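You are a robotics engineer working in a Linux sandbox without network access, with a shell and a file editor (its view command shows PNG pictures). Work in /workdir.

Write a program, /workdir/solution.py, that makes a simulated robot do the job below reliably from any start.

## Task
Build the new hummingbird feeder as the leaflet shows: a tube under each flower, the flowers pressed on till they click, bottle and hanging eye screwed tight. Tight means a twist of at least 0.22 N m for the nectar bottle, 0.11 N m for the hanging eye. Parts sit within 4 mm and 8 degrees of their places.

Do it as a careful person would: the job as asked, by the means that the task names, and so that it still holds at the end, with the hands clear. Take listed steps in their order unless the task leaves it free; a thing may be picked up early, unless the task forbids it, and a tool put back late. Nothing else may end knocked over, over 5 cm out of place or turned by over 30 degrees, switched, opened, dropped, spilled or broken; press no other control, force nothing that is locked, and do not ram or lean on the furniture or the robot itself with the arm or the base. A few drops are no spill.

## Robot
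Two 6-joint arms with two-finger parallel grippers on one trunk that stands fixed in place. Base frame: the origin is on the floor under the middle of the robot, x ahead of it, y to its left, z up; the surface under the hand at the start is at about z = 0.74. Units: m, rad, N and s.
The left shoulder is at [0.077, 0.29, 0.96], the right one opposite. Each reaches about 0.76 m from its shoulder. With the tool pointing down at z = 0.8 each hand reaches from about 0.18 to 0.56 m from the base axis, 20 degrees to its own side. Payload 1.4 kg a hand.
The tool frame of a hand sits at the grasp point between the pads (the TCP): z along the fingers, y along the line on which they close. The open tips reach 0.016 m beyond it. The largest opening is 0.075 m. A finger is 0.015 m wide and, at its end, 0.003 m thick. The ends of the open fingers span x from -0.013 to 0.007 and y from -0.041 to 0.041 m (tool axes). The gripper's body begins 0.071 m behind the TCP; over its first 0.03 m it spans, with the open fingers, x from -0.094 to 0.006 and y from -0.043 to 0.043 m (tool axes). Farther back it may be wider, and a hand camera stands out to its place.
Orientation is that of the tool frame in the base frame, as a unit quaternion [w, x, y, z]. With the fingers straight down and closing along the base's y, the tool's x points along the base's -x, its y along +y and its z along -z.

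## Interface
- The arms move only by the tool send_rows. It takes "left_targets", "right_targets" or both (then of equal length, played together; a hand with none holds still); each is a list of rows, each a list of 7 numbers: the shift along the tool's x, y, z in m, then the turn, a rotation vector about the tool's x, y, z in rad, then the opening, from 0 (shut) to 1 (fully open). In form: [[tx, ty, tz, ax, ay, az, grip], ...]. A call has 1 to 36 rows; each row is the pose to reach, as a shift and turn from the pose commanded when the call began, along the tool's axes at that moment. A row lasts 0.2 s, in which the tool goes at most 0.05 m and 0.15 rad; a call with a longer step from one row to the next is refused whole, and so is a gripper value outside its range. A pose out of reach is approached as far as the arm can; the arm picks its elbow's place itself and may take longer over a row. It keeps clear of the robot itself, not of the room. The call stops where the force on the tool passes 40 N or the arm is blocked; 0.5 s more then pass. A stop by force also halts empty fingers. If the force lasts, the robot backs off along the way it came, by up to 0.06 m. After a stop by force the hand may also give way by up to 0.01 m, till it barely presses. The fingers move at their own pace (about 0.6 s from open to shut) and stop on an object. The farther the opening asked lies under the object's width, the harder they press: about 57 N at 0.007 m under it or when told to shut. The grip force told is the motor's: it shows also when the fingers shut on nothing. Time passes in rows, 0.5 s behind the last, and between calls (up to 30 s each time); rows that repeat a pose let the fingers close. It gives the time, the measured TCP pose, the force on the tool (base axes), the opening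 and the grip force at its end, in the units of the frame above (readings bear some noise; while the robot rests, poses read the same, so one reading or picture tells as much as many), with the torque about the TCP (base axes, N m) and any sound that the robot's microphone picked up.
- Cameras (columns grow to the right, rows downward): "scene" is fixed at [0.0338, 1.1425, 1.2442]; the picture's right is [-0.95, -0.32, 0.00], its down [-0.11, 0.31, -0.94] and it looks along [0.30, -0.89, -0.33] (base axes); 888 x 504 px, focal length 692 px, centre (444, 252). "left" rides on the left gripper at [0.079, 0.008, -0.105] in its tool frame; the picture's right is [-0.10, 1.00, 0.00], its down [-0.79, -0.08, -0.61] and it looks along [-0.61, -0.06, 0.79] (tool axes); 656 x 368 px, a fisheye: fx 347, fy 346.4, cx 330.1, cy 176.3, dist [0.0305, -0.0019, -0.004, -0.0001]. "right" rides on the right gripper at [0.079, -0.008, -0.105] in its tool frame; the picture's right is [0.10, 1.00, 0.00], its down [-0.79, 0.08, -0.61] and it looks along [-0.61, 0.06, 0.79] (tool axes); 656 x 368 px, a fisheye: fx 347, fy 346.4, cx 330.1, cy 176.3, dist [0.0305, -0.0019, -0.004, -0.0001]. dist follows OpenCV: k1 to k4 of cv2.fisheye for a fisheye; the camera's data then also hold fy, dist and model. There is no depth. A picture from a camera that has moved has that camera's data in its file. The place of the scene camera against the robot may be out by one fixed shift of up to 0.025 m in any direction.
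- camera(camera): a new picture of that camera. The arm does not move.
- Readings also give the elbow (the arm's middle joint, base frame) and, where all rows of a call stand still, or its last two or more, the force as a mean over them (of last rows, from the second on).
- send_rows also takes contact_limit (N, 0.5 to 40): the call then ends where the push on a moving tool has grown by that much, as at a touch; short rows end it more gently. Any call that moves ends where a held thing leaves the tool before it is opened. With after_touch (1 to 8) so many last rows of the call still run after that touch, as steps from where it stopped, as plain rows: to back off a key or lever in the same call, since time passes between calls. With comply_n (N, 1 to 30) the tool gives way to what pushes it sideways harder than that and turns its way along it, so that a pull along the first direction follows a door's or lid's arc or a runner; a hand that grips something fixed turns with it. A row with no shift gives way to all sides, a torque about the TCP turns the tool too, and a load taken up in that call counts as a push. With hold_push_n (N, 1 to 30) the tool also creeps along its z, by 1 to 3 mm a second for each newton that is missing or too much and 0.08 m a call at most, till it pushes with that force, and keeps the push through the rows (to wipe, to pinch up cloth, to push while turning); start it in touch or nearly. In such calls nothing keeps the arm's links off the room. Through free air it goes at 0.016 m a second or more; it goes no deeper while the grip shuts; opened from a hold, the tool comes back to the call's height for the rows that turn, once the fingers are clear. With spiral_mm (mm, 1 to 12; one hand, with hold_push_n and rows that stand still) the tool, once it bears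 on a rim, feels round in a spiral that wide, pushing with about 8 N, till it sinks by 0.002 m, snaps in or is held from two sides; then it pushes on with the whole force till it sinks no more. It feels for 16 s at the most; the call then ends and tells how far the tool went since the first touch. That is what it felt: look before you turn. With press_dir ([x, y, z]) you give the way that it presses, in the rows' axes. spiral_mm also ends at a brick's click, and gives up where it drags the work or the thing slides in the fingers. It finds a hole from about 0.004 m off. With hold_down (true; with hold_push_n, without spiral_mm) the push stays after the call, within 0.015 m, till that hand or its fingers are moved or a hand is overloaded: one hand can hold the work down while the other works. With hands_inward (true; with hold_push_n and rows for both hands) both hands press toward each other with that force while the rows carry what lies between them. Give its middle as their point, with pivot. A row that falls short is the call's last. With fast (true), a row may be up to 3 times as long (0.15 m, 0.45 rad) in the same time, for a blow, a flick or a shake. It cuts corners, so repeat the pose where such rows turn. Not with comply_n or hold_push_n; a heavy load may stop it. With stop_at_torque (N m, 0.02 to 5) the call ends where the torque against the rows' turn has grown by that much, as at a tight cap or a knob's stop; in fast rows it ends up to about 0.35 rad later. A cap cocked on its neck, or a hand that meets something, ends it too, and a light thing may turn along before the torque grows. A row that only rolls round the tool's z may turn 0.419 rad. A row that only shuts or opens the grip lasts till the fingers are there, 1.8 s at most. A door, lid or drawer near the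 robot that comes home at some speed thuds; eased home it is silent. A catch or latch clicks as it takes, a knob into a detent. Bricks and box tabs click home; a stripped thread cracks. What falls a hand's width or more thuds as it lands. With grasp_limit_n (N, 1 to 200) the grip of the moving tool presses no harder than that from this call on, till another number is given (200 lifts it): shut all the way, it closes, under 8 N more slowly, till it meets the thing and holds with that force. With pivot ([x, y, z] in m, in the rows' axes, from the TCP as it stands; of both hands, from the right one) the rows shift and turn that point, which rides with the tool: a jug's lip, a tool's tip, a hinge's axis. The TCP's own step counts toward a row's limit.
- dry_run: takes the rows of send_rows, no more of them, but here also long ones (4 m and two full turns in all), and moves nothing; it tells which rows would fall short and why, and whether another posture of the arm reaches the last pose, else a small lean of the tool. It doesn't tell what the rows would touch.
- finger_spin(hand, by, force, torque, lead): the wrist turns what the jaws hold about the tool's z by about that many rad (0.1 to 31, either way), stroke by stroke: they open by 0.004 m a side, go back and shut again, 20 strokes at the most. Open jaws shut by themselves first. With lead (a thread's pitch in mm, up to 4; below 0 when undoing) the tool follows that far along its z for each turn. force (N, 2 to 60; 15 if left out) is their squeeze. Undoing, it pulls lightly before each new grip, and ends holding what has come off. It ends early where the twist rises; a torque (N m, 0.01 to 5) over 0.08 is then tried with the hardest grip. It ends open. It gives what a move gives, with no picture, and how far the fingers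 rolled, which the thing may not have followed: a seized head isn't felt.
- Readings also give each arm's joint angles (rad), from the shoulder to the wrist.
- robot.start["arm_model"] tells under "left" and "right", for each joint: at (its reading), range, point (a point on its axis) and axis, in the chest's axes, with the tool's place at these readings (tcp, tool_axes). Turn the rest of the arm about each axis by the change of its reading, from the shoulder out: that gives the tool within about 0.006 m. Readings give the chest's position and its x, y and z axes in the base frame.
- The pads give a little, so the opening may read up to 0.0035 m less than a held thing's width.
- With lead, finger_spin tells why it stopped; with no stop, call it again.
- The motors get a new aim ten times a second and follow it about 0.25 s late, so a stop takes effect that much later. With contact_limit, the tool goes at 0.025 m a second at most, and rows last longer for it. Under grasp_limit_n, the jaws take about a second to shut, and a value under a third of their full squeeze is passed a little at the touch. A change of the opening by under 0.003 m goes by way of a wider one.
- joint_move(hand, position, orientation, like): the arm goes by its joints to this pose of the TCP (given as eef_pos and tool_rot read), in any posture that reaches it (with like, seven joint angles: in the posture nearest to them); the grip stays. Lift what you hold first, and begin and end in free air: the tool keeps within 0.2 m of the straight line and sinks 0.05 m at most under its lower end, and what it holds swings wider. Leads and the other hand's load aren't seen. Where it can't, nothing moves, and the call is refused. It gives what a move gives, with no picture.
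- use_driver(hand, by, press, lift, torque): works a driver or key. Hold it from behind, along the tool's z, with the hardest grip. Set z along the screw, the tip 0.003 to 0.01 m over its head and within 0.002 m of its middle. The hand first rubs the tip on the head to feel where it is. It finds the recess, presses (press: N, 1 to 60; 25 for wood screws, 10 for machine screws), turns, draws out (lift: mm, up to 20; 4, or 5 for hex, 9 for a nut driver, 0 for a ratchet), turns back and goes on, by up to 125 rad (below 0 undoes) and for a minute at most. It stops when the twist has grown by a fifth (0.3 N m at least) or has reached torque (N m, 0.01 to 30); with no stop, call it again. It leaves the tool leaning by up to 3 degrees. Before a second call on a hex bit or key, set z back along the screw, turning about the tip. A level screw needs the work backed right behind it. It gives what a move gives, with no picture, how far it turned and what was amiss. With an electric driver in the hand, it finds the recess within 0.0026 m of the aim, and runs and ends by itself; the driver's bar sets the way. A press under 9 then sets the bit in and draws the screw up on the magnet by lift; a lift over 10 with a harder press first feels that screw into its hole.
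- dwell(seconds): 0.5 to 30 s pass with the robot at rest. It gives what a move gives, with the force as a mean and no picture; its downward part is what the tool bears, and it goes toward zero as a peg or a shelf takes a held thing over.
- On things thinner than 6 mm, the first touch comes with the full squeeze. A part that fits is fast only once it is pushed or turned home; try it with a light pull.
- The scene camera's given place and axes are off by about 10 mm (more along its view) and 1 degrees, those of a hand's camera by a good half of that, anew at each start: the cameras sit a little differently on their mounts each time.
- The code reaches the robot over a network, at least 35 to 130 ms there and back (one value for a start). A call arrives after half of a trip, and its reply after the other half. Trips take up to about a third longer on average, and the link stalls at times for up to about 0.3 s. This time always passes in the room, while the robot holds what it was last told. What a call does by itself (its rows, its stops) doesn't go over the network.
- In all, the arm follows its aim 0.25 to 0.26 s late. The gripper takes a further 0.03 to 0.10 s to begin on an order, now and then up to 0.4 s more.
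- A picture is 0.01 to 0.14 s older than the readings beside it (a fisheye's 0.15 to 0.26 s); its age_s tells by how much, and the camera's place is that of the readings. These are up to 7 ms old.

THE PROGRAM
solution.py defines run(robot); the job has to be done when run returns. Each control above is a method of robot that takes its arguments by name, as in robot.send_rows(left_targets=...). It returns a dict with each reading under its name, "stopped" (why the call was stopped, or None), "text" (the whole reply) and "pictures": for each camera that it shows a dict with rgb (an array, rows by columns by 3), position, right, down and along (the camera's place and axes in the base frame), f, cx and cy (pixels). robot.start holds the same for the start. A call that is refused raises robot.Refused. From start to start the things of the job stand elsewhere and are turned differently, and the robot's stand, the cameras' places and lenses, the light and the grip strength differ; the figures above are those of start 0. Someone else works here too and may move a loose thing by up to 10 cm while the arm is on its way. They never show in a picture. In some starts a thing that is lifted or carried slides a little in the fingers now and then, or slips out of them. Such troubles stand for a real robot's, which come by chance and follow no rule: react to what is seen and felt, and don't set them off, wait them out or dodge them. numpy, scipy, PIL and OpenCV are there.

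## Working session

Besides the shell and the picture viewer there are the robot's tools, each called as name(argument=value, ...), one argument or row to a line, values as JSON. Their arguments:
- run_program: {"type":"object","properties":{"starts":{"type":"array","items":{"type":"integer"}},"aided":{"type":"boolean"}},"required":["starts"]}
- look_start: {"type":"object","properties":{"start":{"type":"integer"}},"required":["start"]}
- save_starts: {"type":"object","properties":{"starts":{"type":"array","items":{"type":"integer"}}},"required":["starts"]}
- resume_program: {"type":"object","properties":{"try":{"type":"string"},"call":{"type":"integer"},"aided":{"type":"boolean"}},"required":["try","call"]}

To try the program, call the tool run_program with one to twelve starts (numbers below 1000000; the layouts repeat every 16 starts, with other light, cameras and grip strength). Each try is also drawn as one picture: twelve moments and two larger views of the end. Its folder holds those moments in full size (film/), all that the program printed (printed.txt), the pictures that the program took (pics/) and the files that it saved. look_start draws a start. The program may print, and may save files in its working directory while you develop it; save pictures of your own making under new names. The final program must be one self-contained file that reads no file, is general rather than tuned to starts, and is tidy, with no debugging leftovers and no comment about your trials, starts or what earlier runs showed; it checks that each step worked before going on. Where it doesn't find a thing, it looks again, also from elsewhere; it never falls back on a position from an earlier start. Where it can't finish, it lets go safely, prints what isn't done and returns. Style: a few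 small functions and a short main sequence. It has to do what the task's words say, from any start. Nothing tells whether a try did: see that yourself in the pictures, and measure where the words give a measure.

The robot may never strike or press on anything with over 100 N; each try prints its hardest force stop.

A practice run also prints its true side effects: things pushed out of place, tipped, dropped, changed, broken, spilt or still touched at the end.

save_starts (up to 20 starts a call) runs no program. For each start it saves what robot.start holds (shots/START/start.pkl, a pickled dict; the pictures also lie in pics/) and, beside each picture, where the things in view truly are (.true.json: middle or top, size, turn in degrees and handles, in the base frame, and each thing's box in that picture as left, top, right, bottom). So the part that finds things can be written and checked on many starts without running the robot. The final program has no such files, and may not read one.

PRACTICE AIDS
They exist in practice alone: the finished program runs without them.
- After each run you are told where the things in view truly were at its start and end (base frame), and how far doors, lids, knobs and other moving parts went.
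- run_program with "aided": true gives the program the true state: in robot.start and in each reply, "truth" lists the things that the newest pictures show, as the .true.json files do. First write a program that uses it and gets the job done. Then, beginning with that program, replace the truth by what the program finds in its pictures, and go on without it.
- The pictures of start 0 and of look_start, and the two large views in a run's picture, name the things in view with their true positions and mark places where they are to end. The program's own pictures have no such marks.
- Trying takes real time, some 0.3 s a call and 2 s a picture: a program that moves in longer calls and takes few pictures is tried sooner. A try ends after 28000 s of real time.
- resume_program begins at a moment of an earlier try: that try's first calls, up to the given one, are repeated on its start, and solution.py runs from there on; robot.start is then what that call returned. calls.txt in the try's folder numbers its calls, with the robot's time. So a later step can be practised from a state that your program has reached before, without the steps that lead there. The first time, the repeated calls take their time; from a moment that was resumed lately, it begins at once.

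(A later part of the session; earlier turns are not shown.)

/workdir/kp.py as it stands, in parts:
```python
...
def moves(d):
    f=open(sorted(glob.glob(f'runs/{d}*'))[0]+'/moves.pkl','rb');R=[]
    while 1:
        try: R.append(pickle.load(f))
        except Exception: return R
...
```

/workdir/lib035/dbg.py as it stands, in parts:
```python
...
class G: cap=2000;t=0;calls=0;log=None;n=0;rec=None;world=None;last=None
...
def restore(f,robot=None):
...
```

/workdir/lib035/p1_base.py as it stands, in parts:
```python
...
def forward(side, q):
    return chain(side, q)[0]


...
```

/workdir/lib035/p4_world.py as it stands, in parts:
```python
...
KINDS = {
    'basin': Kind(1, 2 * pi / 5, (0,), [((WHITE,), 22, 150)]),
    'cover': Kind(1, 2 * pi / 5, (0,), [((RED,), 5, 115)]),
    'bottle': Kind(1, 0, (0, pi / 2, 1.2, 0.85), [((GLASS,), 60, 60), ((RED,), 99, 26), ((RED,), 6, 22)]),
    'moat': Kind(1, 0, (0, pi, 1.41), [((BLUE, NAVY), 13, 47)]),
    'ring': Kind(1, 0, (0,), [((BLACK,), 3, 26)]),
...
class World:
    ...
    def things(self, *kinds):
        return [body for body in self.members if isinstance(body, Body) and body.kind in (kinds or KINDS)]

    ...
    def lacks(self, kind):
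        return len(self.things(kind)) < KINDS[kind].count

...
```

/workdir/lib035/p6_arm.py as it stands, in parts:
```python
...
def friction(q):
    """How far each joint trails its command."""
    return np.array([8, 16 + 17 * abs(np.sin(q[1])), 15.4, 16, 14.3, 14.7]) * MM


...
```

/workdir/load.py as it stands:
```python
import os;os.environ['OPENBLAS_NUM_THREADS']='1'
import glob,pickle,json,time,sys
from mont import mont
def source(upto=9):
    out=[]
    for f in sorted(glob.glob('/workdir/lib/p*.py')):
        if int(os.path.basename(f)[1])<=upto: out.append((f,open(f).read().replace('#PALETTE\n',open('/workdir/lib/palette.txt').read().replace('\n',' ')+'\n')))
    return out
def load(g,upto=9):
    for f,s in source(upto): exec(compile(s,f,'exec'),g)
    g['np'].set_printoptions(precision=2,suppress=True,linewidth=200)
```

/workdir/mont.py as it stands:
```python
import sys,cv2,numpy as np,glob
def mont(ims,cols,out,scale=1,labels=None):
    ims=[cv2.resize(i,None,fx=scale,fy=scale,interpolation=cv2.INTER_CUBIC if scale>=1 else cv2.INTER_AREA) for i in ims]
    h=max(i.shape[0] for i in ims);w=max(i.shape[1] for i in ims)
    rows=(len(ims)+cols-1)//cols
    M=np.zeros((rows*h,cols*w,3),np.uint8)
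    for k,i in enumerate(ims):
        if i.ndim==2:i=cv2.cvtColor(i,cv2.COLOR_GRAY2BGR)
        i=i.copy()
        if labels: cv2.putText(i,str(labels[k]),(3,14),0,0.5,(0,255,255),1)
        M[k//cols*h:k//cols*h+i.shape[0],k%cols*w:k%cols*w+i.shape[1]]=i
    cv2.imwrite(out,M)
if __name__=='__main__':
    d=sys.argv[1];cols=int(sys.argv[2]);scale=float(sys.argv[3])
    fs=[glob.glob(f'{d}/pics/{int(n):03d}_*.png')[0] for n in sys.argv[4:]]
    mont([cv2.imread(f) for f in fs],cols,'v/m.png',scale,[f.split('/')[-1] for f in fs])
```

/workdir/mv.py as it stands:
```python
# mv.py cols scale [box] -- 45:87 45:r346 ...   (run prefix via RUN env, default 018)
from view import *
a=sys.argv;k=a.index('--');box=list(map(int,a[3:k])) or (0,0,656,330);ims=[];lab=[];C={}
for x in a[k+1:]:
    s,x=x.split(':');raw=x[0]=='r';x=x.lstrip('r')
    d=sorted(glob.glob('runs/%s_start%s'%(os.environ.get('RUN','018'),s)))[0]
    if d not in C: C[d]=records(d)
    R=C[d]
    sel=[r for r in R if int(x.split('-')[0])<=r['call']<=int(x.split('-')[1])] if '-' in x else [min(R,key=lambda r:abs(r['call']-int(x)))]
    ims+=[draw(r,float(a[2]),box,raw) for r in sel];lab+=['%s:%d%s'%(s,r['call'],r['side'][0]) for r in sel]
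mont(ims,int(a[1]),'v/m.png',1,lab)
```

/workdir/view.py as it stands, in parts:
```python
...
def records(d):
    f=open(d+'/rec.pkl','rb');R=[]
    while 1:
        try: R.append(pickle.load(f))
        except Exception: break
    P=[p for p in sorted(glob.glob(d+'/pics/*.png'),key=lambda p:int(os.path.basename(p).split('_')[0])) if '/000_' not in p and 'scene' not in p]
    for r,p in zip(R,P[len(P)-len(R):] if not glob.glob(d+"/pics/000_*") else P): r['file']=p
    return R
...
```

View /workdir/v/m.png

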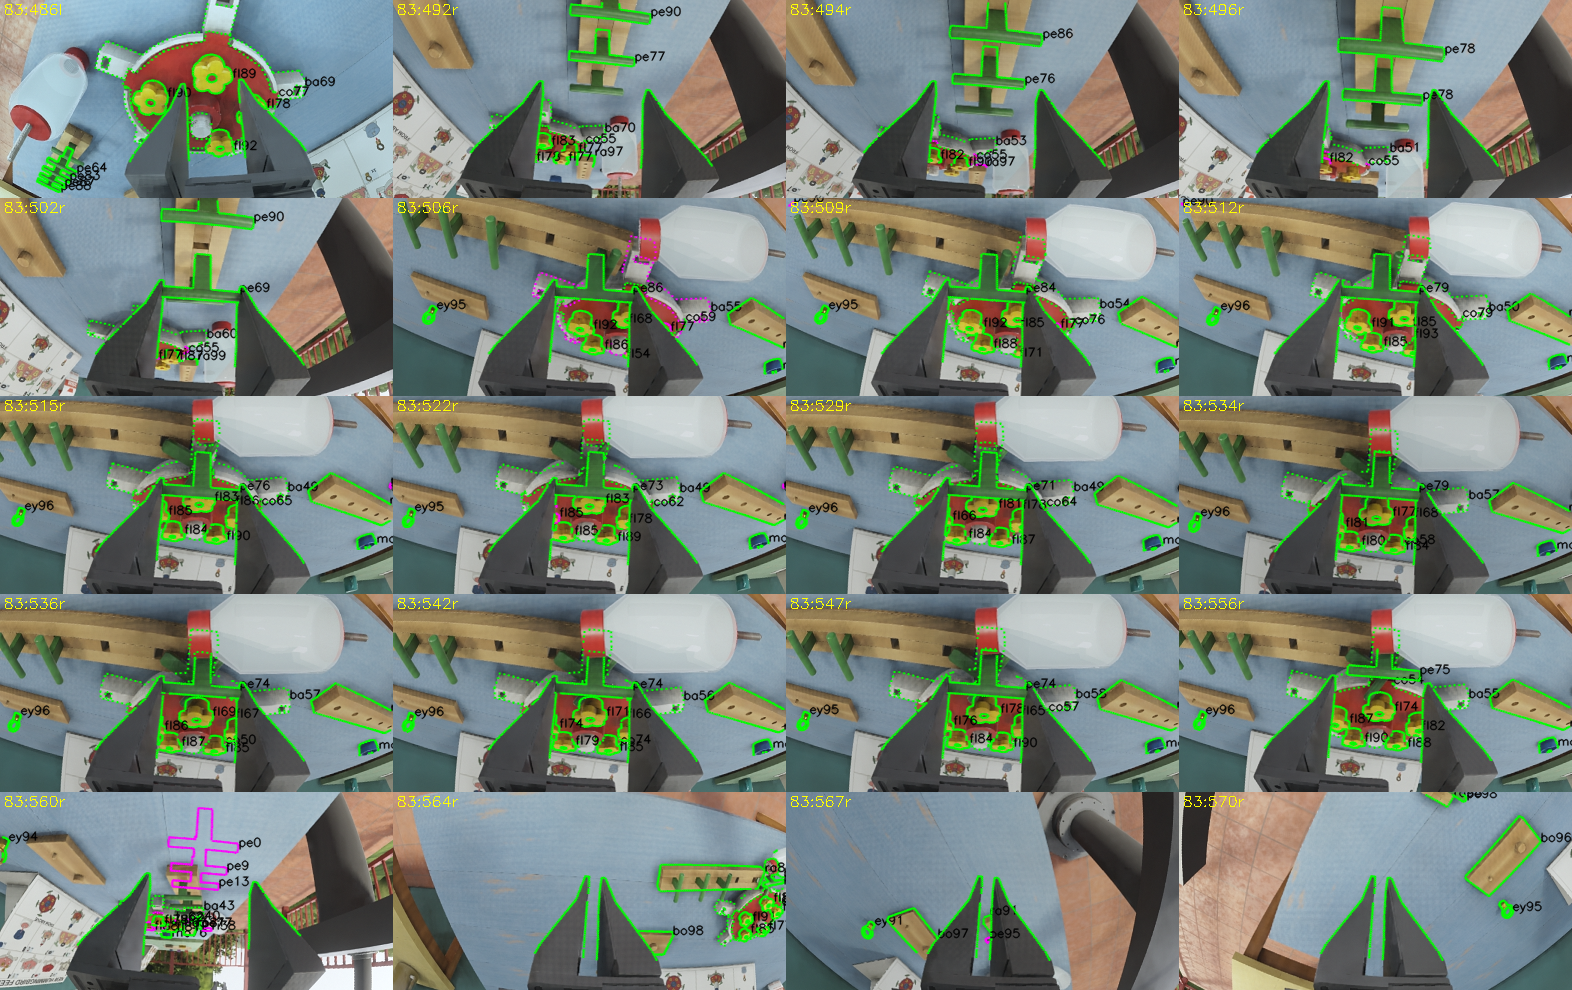

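```bash
cd /workdir && cat > lk.py <<'E'
# lk.py RUNDIR-glob : when things were lacking in saved states
from fake import *
for d in sorted(glob.glob('/workdir/runs/'+sys.argv[1])):
    prev=None;out=[]
    for f in sorted(glob.glob(d+'/state_*')):
        try: b=restore(f.split('runs/')[1],Rb)
        except Exception as e: continue
        w=b.world;L={k:KINDS[k].count-len(w.things(k)) for k in KINDS if w.lacks(k)}
        if L!=prev: out.append('%d:%s'%(G.calls,','.join(k+str(v) for k,v in L.items()) or '-'))
        prev=L
    print(d[-6:],*out)
E
head -30 fake.py; python lk.py "035_*"
```

```text
# offline logic test: ideal robot, everything seen where it is thought to be.  fake.py STATE kinds...
from load import *
load(globals());exec(open('lib/dbg.py').read())
os.makedirs('/tmp/fk',exist_ok=True);os.chdir('/tmp/fk');G.log=sys.stdout
def checkpoint(*a): pass
_note=note
def note(*a):
    if not a[0].startswith('  ') or os.environ.get('V'): _note(*a)
def send(self,C,opening=None,**o):
    G.calls+=1;G.t=time.process_time();assert np.isfinite(C).all()
    if opening is not None: self.opening=opening
    n=sys._getframe(1);name=n.f_code.co_name;h=self.hand;q=h.q;w=self.opening;r={'stopped':None,self.side+'_ft_torque':[0,0,0]}
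    if name=='follow':
        P=n.f_locals['path'];q=P[-1]
        if slack(P).min()<0: _note('limit',sys._getframe(2).f_code.co_name,sys._getframe(3).f_code.co_name)
        g=min(hand_gap(forward(h.side,p),h.width,ROBOT) for p in P)
        if g<0.012: _note('SELF',g,sys._getframe(2).f_code.co_name,sys._getframe(3).f_code.co_name)
        if n.f_locals['twist']: r[self.side+'_ft_torque'][2]=1
        if n.f_locals['push']>5 and self.load.kind=='flower': self.clicks+=1
        if o:
            b=self.load;b.turned=getattr(b,'turned',0)+abs(P[-1,5]-P[0,5]);r['stopped']=b.turned>19 and 'torque'
    if name=='shake': q=q+np.r_[0,0,0,n.f_locals['change']]
    if w==0: w=G.w
    self.command=q+self.sag;h.moved(q,w);return r
def look(self,search=()):
    for b in self.world.things(): b.seen=True;b.q=b.quality=1;b.credit=2
_g=Builder.grasp
def grasp(self,arm,plan,d): G.w=plan.grasp.width;_g(self,arm,plan,d)
Arm.send,Arm.look,Builder.grasp=send,look,grasp
Arm.rest=World.observe=World.probe=World.discover=lambda *a:None
art100 30:- 129:board1 197:- 944:rack1 1131:rack2
tart80 30:tube1 199:-
tart82 31:-
tart83 31:- 241:bottle1 318:- 431:bottle1,rack1 459:bottle1,rack1,board1 471:bottle1,perch1,rack1,board1 570:perch1
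tart84 30:- 308:tube1 487:-
tart88 31:eye1 903:-
tart89 31:eye1 819:-
tart90 30:- 149:tube1 271:-
tart91 30:-
tart92 31:-
```

```bash
cd /workdir && cat > lo.py <<'E'
from view import *
d=glob.glob('runs/'+sys.argv[1])[0];R=records(d);last={}
for r in R:
    for (k,T,s,i),q in zip(r['B'],r['Q']):
        if k in sys.argv[2:]: last.setdefault((k,i),[]).append('%d%s%d'%(r['call'],'+' if s else '-',q*100))
for k,v in last.items():
    if '-' in v[-1]: print(k[0],*v[-8:])
E
python lo.py 035_start83 bottle rack board perch; python lo.py 035_start100 rack board
```

```text
board 422-9 425-31 431+86 438+87 440+82 442+61 449+87 453-11
perch 374+92 396+82 398+93 400+90 408+85 453-41 459+43 462-29
rack 374+50 396+93 398+92 400+95 408+97 412-97 413-97 416-7
bottle 192+72 210+88 212+90 214+89 219+88 222-46 223+47 229-32
perch 791+79 798-79 806-79 815-79 824-79 833-79 843-79 852-79
perch 486+83 492+90 494+86 496+78 502+90 509-90 512-90 560-13
perch 466+54 471+73 474+88 476+88 477+87 480+86 486+87 560-9
perch 806-89 809+93 815-93 818+90 824-90 833-90 843-90 852-90
bottle 366+46 368+51 370+57 374+54 396+70 398+82 408-82 412-54
bottle 812+89 815-89 818+94 821+84 824-84 833-84 843-84 852-84
board 815-96 824-96 830+95 833+92 840+95 843-95 849+93 852-93
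perch 806+73 809+86 815-86 818+93 824-93 833-93 843-93 852-93
perch 788+79 791+90 806-90 815-90 824-90 833-90 843-90 852-90
rack 980-97 982-97 986-97 1106+81 1108+75 1109+73 1111+76 1121-34
rack 896+44 898+44 902+44 904+43 907+43 909+43 915-40 931-31
board 94-35 96-38 98+43 104-35 107-0 109-0 111-0 115-0
```

```bash
cd /workdir && RUN=035 python mv.py 3 0.75 0 0 656 368 -- 83:219 83:229 83:408 83:412 83:416 83:453 83:462 100:931 100:1121 100:115 100:186 100:191; awk '$1>=165 && $1<200' runs/035_start100/log.txt | cut -c1-150
```

```text
184 t306   aimed [6.8 -7.1 57.7] 9.1 60.1 q0.23
185 t312   down 14.0 [5.5 -10.3 56.7]
186 t312   touched [7.9 -8.8 60.2] [-0.1 -7.6]
187 t315   reply send_rows stopped in row 11 (left hand): the force on the tool passed its limit at 40 N (the reading {}
188 t316 MISHAP stopped in row 11 (left hand): the force on the tool passed its limit at 40 N (the readings are from after the stop); the commanded po
```

View /workdir/v/m.png

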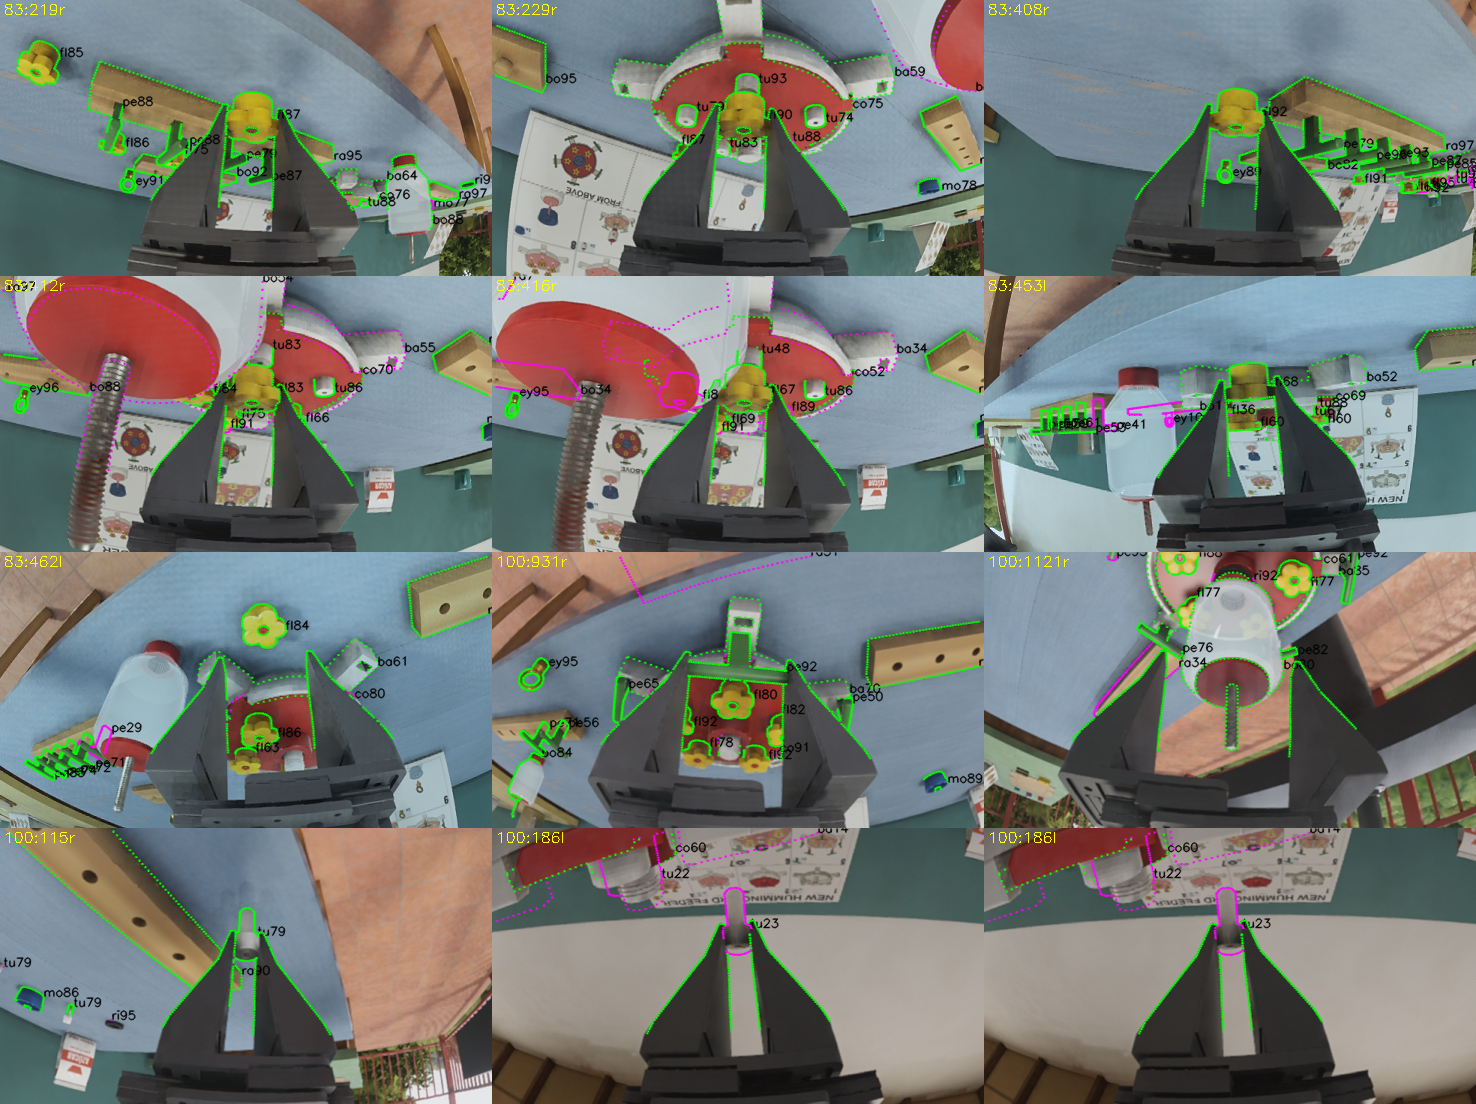

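```bash
cd /workdir && awk '$1>=120 && $1<260' runs/035_start100/log.txt | cut -c1-150; RUN=035 python mv.py 4 0.6 0 0 656 368 -- 100:140-215
```

```text
123 t194   aimed [-0.3 0.7 23.9] 0.9 1.6 q0.78
124 t197   down 14.0 [1.1 1.4 12.6]
125 t199   down 0 [1.6 1.1 2.1]
129 t203   after [-0.5 0.0 -0.8] 0.6 q0.79 True
129 t203 PICK tube(721 259 756 l0 h-2 c2) left tilt 42 w14 o46 cost 2.2 
146 t230   width 12.8
148 t232   held w 12.8 [19.0 -0.1 28.6] q0.75
148 t232 FIT [496.3 -83.1] left tilt 43 r576 q3 1.42 q5 -0.4 q6 -0.5
184 t306   aimed [6.8 -7.1 57.7] 9.1 60.1 q0.23
185 t312   down 14.0 [5.5 -10.3 56.7]
186 t312   touched [7.9 -8.8 60.2] [-0.1 -7.6]
187 t315   reply send_rows stopped in row 11 (left hand): the force on the tool passed its limit at 40 N (the reading {}
188 t316 MISHAP stopped in row 11 (left hand): the force on the tool passed its limit at 40 N (the readings are from after the stop); the commanded po
200 t343 SET [375.4 397.5] lean 85 left tilt -1 r342 q3 1.84 q5 0.1 q6 1.1
214 t368   lies tube(364 386 756 l81 h-65 c2)
214 t368 PICK tube(364 386 756 l81 h-65 c2) left tilt -28 w14 o46 cost 6.7 TO TABLE
232 t404   width 12.8
234 t406   held w 12.8 [17.3 0.2 25.8] q0.80
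234 t406 SET [495.0 280.0] lean 0 left tilt 53 r425 q3 2.55 q5 -0.0 q6 -0.1
244 t423   lies tube(497 279 756 l0 h-0 c2)
244 t423 PICK tube(497 279 756 l0 h-0 c2) left tilt 28 w14 o46 cost 0.5 
256 t439   width 12.6
258 t441   held w 12.6 [11.3 -0.3 31.6] q0.80
258 t441 FIT [496.9 -81.3] left tilt 29 r575 q3 1.18 q5 -0.0 q6 -0.1
```

View /workdir/v/m.png

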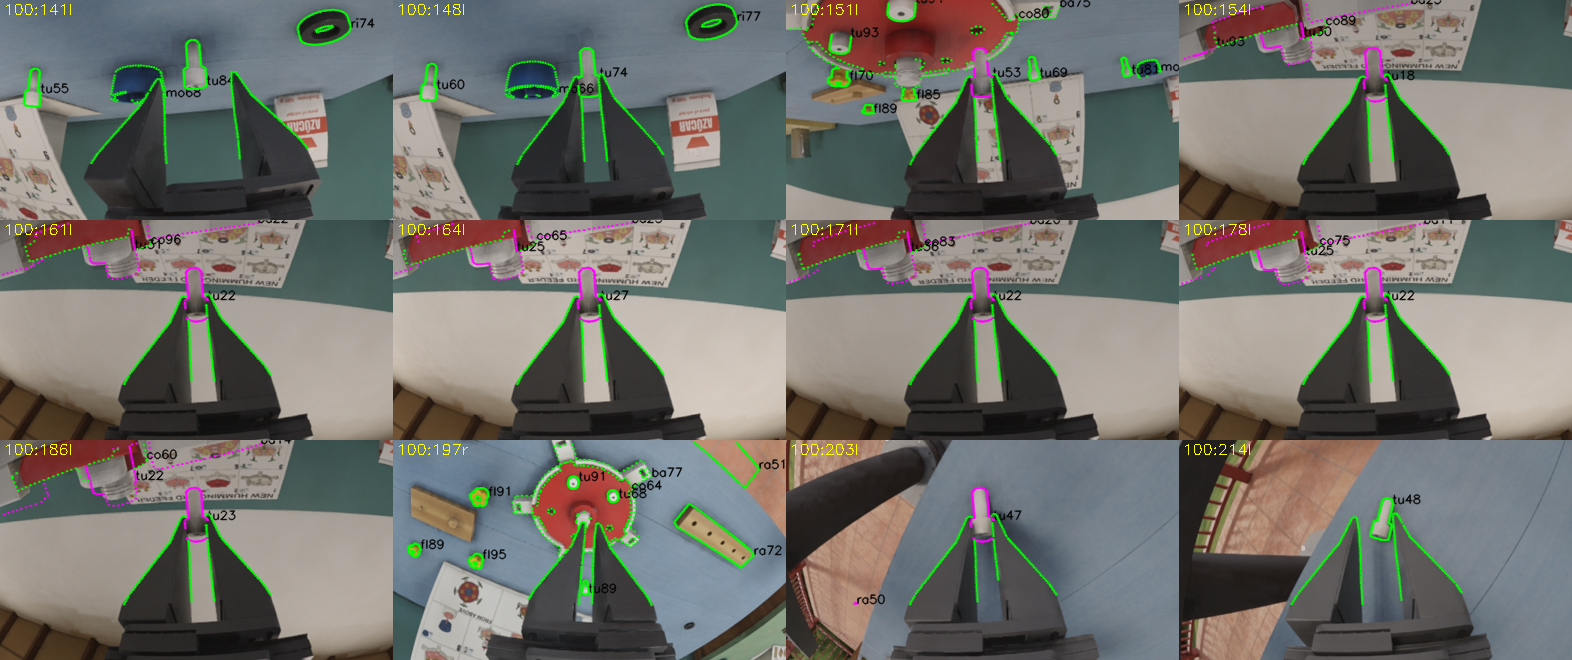

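```bash
cd /workdir && cat > res.py <<'E'
from load import *
load(globals())
A=[]
for d in sorted(glob.glob('runs/025_*')+glob.glob('runs/035_*')):
    f=open(d+'/moves.pkl','rb');out=[]
    while 1:
        try: c,s,cmd,q,W,sag,who,C=pickle.load(f)
        except EOFError: break
        if who!='follow': continue
        e=(forward(s,cmd-sag)-forward(s,q))[:3,3]*1000
        # pushing moves: last command differs from the path end
        pushed=len(C)>3 and abs(abs(C[-2]-C[-1])-friction(C[-1])*1).min()>=0 and abs(C[-3]-C[-4]).max()>1e-3
        if not pushed:
            A.append(norm(e))
            if norm(e)>10: out.append('%d:%.0f(q%.1f)'%(c,norm(e),q[2]))
    print(d[-5:],*out[:14])
print(len(A),np.percentile(A,[50,90,99,99.9]))
E
python res.py
```

```text
art65 241:34(q0.8) 243:25(q1.8) 246:21(q1.8) 247:21(q1.8) 248:21(q1.8) 249:21(q1.8) 785:37(q1.2) 786:38(q1.2) 787:38(q1.2) 788:38(q1.2) 789:39(q1.2) 1015:35(q0.9) 1016:36(q0.9) 1017:37(q0.9)
art66 231:30(q1.0) 233:29(q1.5) 236:22(q1.5) 237:22(q1.5) 238:22(q1.5) 239:22(q1.5) 893:29(q1.3) 894:30(q1.3) 895:31(q1.3) 896:31(q1.3) 897:31(q1.3) 980:11(q0.9) 1105:32(q1.0) 1106:33(q1.0)
art67 472:30(q0.9) 475:33(q1.1) 478:19(q1.1) 479:18(q1.1) 480:18(q1.1) 481:18(q1.1) 521:12(q0.7) 696:21(q0.9) 699:24(q1.5) 702:13(q1.5) 703:13(q1.5) 704:13(q1.5) 705:12(q1.5) 918:31(q1.5)
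art68 45:11(q1.6) 55:11(q1.0) 391:28(q1.2) 393:20(q1.7)
art69 692:27(q1.8) 693:28(q1.8) 694:28(q1.8) 871:21(q1.4) 872:22(q1.4) 873:22(q1.5) 874:23(q1.5) 875:23(q1.5) 876:24(q1.5) 877:24(q1.5) 878:24(q1.5) 879:25(q1.5) 880:25(q1.5)
art70 48:17(q0.8) 72:13(q1.0) 491:24(q1.1) 494:30(q1.2) 728:38(q1.1) 729:40(q1.1) 730:40(q1.1) 952:34(q1.0) 953:36(q1.0) 954:36(q1.0) 955:36(q1.0) 956:36(q0.9) 957:37(q0.9) 958:37(q0.9)
art71 557:21(q1.0) 560:18(q1.7) 563:10(q1.8) 564:10(q1.8) 565:10(q1.8) 754:28(q1.8) 755:29(q1.8) 897:26(q1.6) 898:27(q1.6) 899:27(q1.6) 900:27(q1.6) 901:27(q1.6) 902:27(q1.6) 903:27(q1.6)
art74 44:11(q1.2) 217:26(q1.3) 219:17(q1.3) 779:31(q1.5) 780:32(q1.5) 781:32(q1.5) 782:33(q1.5) 783:33(q1.5) 871:34(q1.2) 872:36(q1.2) 873:36(q1.2) 874:36(q1.2) 875:36(q1.1) 876:36(q1.1)
art75 786:31(q1.6) 787:32(q1.6) 923:32(q1.2) 924:33(q1.2) 925:33(q1.2) 926:33(q1.2) 927:33(q1.2) 928:33(q1.2) 929:33(q1.2) 930:33(q1.2) 931:33(q1.2) 932:32(q1.1) 933:32(q1.1) 934:32(q1.1)
art77 774:31(q1.6) 775:32(q1.6) 843:29(q1.3) 844:30(q1.3) 845:30(q1.3) 846:30(q1.3) 847:30(q1.3) 848:30(q1.3) 849:30(q1.3) 850:31(q1.3) 851:31(q1.3) 852:32(q1.3) 853:32(q1.3) 854:32(q1.3)
art78 390:13(q0.9) 601:26(q1.2) 604:25(q1.3) 783:31(q1.6) 784:33(q1.6) 785:33(q1.6) 786:33(q1.6) 948:27(q1.1) 949:28(q1.1) 950:28(q1.1) 951:28(q1.1)
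art79 76:33(q0.9) 78:35(q1.5) 81:23(q1.4) 82:23(q1.4) 83:23(q1.4) 84:23(q1.4) 539:25(q1.1) 541:22(q1.5) 814:33(q1.5) 815:35(q1.5) 955:31(q1.2) 956:32(q1.2) 957:32(q1.2) 958:32(q1.2)
rt100 45:10(q1.6) 152:18(q1.9) 155:29(q1.9) 156:29(q1.9) 157:29(q1.9) 158:29(q1.9) 162:25(q1.9) 165:32(q1.9) 166:32(q1.9) 167:32(q1.9) 168:32(q1.9) 172:35(q1.9) 173:35(q1.9) 174:35(q1.9)
art80 44:13(q0.8) 703:36(q1.2) 704:37(q1.2) 705:37(q1.2) 706:37(q1.2) 819:11(q0.8) 909:34(q0.9) 910:35(q0.9) 911:35(q0.9) 912:35(q0.9) 913:35(q0.9) 914:35(q0.9) 915:36(q0.9) 916:36(q0.9)
art82 44:11(q1.1) 240:27(q0.9) 242:30(q1.5) 245:20(q1.4) 246:16(q1.4) 247:16(q1.4) 248:13(q1.4) 754:30(q1.3) 755:31(q1.3) 834:11(q0.9) 960:31(q1.1) 961:32(q1.1) 962:33(q1.1) 963:33(q1.1)
art83 341:23(q0.5) 343:18(q0.4) 373:26(q0.8) 376:23(q0.8) 379:14(q0.9) 380:14(q0.9) 381:13(q0.9) 382:13(q0.9) 504:28(q1.1) 507:27(q1.1) 510:25(q1.1) 673:26(q0.9) 675:33(q0.7) 678:17(q0.7)
art84 323:14(q0.8) 369:26(q1.2) 1082:28(q1.7) 1083:30(q1.7) 1084:30(q1.7) 1105:10(q0.8) 1248:27(q1.4) 1249:28(q1.4) 1250:28(q1.4) 1251:28(q1.4) 1252:28(q1.4) 1253:28(q1.4) 1254:28(q1.4) 1255:28(q1.4)
art88 841:33(q1.4) 842:35(q1.4) 843:35(q1.4) 997:28(q1.3) 998:29(q1.3) 999:29(q1.2) 1000:28(q1.2) 1001:28(q1.2) 1002:28(q1.2) 1003:27(q1.2) 1004:27(q1.2) 1005:27(q1.2) 1006:27(q1.2) 1007:27(q1.2)
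art89 757:28(q0.9) 758:29(q0.9) 759:29(q0.9) 943:12(q0.5) 998:45(q0.9) 999:48(q0.9) 1000:48(q0.9) 1001:49(q0.9) 1002:49(q0.9) 1003:49(q0.9) 1004:49(q0.9) 1005:48(q0.9) 1006:49(q0.9) 1007:49(q0.9)
art90 45:12(q0.6) 49:10(q0.7) 730:34(q1.3) 731:36(q1.3) 732:36(q1.3) 753:11(q0.6) 926:13(q0.9) 959:32(q1.0) 960:34(q1.0) 961:34(q1.0) 962:34(q1.0) 963:34(q1.0) 964:34(q1.0) 965:35(q1.0)
art91 647:31(q1.6) 648:32(q1.6) 804:31(q1.2) 805:33(q1.2) 806:33(q1.2) 807:33(q1.2) 808:33(q1.2) 809:33(q1.2) 810:33(q1.2) 811:33(q1.2) 812:33(q1.2) 813:33(q1.2) 814:33(q1.2) 815:33(q1.1)
art92 703:33(q1.4) 704:35(q1.4) 838:10(q1.0) 883:12(q1.0) 939:31(q1.1) 940:33(q1.1) 941:33(q1.1) 942:33(q1.1) 943:33(q1.1) 944:33(q1.1)
7566 [ 1.84  5.91 35.5  48.5 ]
```

```bash
cd /workdir && cat mo.py; python mo.py 035 83 306 346 | cut -c1-170; RUN=035 python mv.py 4 0.6 0 0 656 368 -- 83:306-359
```

```text
# mo.py RUN start a b
from load import *
load(globals(),1)
d=f'runs/{sys.argv[1]}_start{sys.argv[2]}';a,b=map(int,sys.argv[3:5]);f=open(d+'/moves.pkl','rb')
while 1:
    try: m=pickle.load(f)
    except: break
    if a<=m[0]<=b:
        print(m[0],m[1][0],m[6],len(m[7]),(forward(m[1],m[3])[:3,3]*1000).round(),'lag',((m[2]-m[3])*1000).round().astype(int),'q',m[3],'F',m[4][:3].round())
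        if len(sys.argv)>5 and m[0]==int(sys.argv[5]): print(m[7])
307 r follow 25 [561.  19. 813.] lag [ -2 -21  27  -6   4  -4] q [0.58 1.3  0.46 0.93 0.06 0.07] F [4. 3. 1.]
311 r grip 2 [559.  19. 809.] lag [  0 -21  10 -12   0  -2] q [0.58 1.31 0.44 0.94 0.06 0.07] F [ 4.  2. -0.]
312 r follow 12 [541.   5. 840.] lag [  1 -13 -21  12   2   1] q [0.58 1.09 0.74 0.87 0.06 0.07] F [-2. -1. -1.]
313 r follow 23 [ 276. -467.  973.] lag [ 1 -2  3 -7 -5  4] q [-0.49  0.09  1.77  1.35  0.02 -1.38] F [ 0. -0.  0.]
316 l follow 22 [454. 115. 942.] lag [ 2 -2  3 -2 -3  1] q [-0.43  0.86  0.75  1.48  0.01 -0.03] F [-5.  1. -2.]
319 l follow 22 [267. 474. 969.] lag [-1  1 -6 -2 12  0] q [ 0.54  0.04  1.83  1.31 -0.    1.4 ] F [-1. -1. -1.]
322 r follow 28 [562.  20. 814.] lag [ -2 -15   7   6   3   1] q [0.58 1.29 0.47 0.92 0.06 0.07] F [ 3.  3. -1.]
326 r grip 2 [560.  19. 809.] lag [  0 -31  26 -22   2   0] q [0.58 1.31 0.44 0.94 0.06 0.07] F [ 4.  4. -0.]
327 r follow 12 [542.   6. 842.] lag [  1  -9 -24  14   0   1] q [0.58 1.09 0.74 0.86 0.06 0.07] F [-3. -2. -1.]
328 r follow 23 [ 280. -466.  972.] lag [-3  2  5 -8 -1 -2] q [-0.48  0.09  1.77  1.35  0.01 -1.37] F [-1.  0. -0.]
331 l follow 22 [453. 115. 941.] lag [ -1 -17  21 -16  -8   3] q [-0.43  0.86  0.74  1.49  0.02 -0.03] F [ 4. -1.  1.]
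334 l follow 22 [268. 474. 970.] lag [-2  1 -3 -4  9 -2] q [0.54 0.04 1.83 1.31 0.   1.4 ] F [ 1. -0.  1.]
337 r follow 30 [567.  21. 820.] lag [  0  11 -32  43  -3  -3] q [ 0.56  1.3   0.43  0.92 -0.08 -0.17] F [ 4.  3. -0.]
341 r follow 6 [576.  31. 831.] lag [ -1  40 -24  15  -2  -3] q [ 0.56  1.25  0.5   0.83 -0.08 -0.16] F [-1. -1.  1.]
342 r follow 6 [571.  27. 817.] lag [-1 14 -9 -2 -1  0] q [ 0.56  1.28  0.48  0.86 -0.08 -0.17] F [-6. -4. -0.]
343 r follow 5 [563.  21. 791.] lag [  0 -52  42 -46  -2  -1] q [ 0.56  1.35  0.43  0.9  -0.08 -0.17] F [ 1.  1. -1.]
344 r follow 5 [569.  25. 807.] lag [ -1   5 -23   9  -1   0] q [ 0.56  1.29  0.5   0.85 -0.08 -0.17] F [-6. -2.  0.]
```

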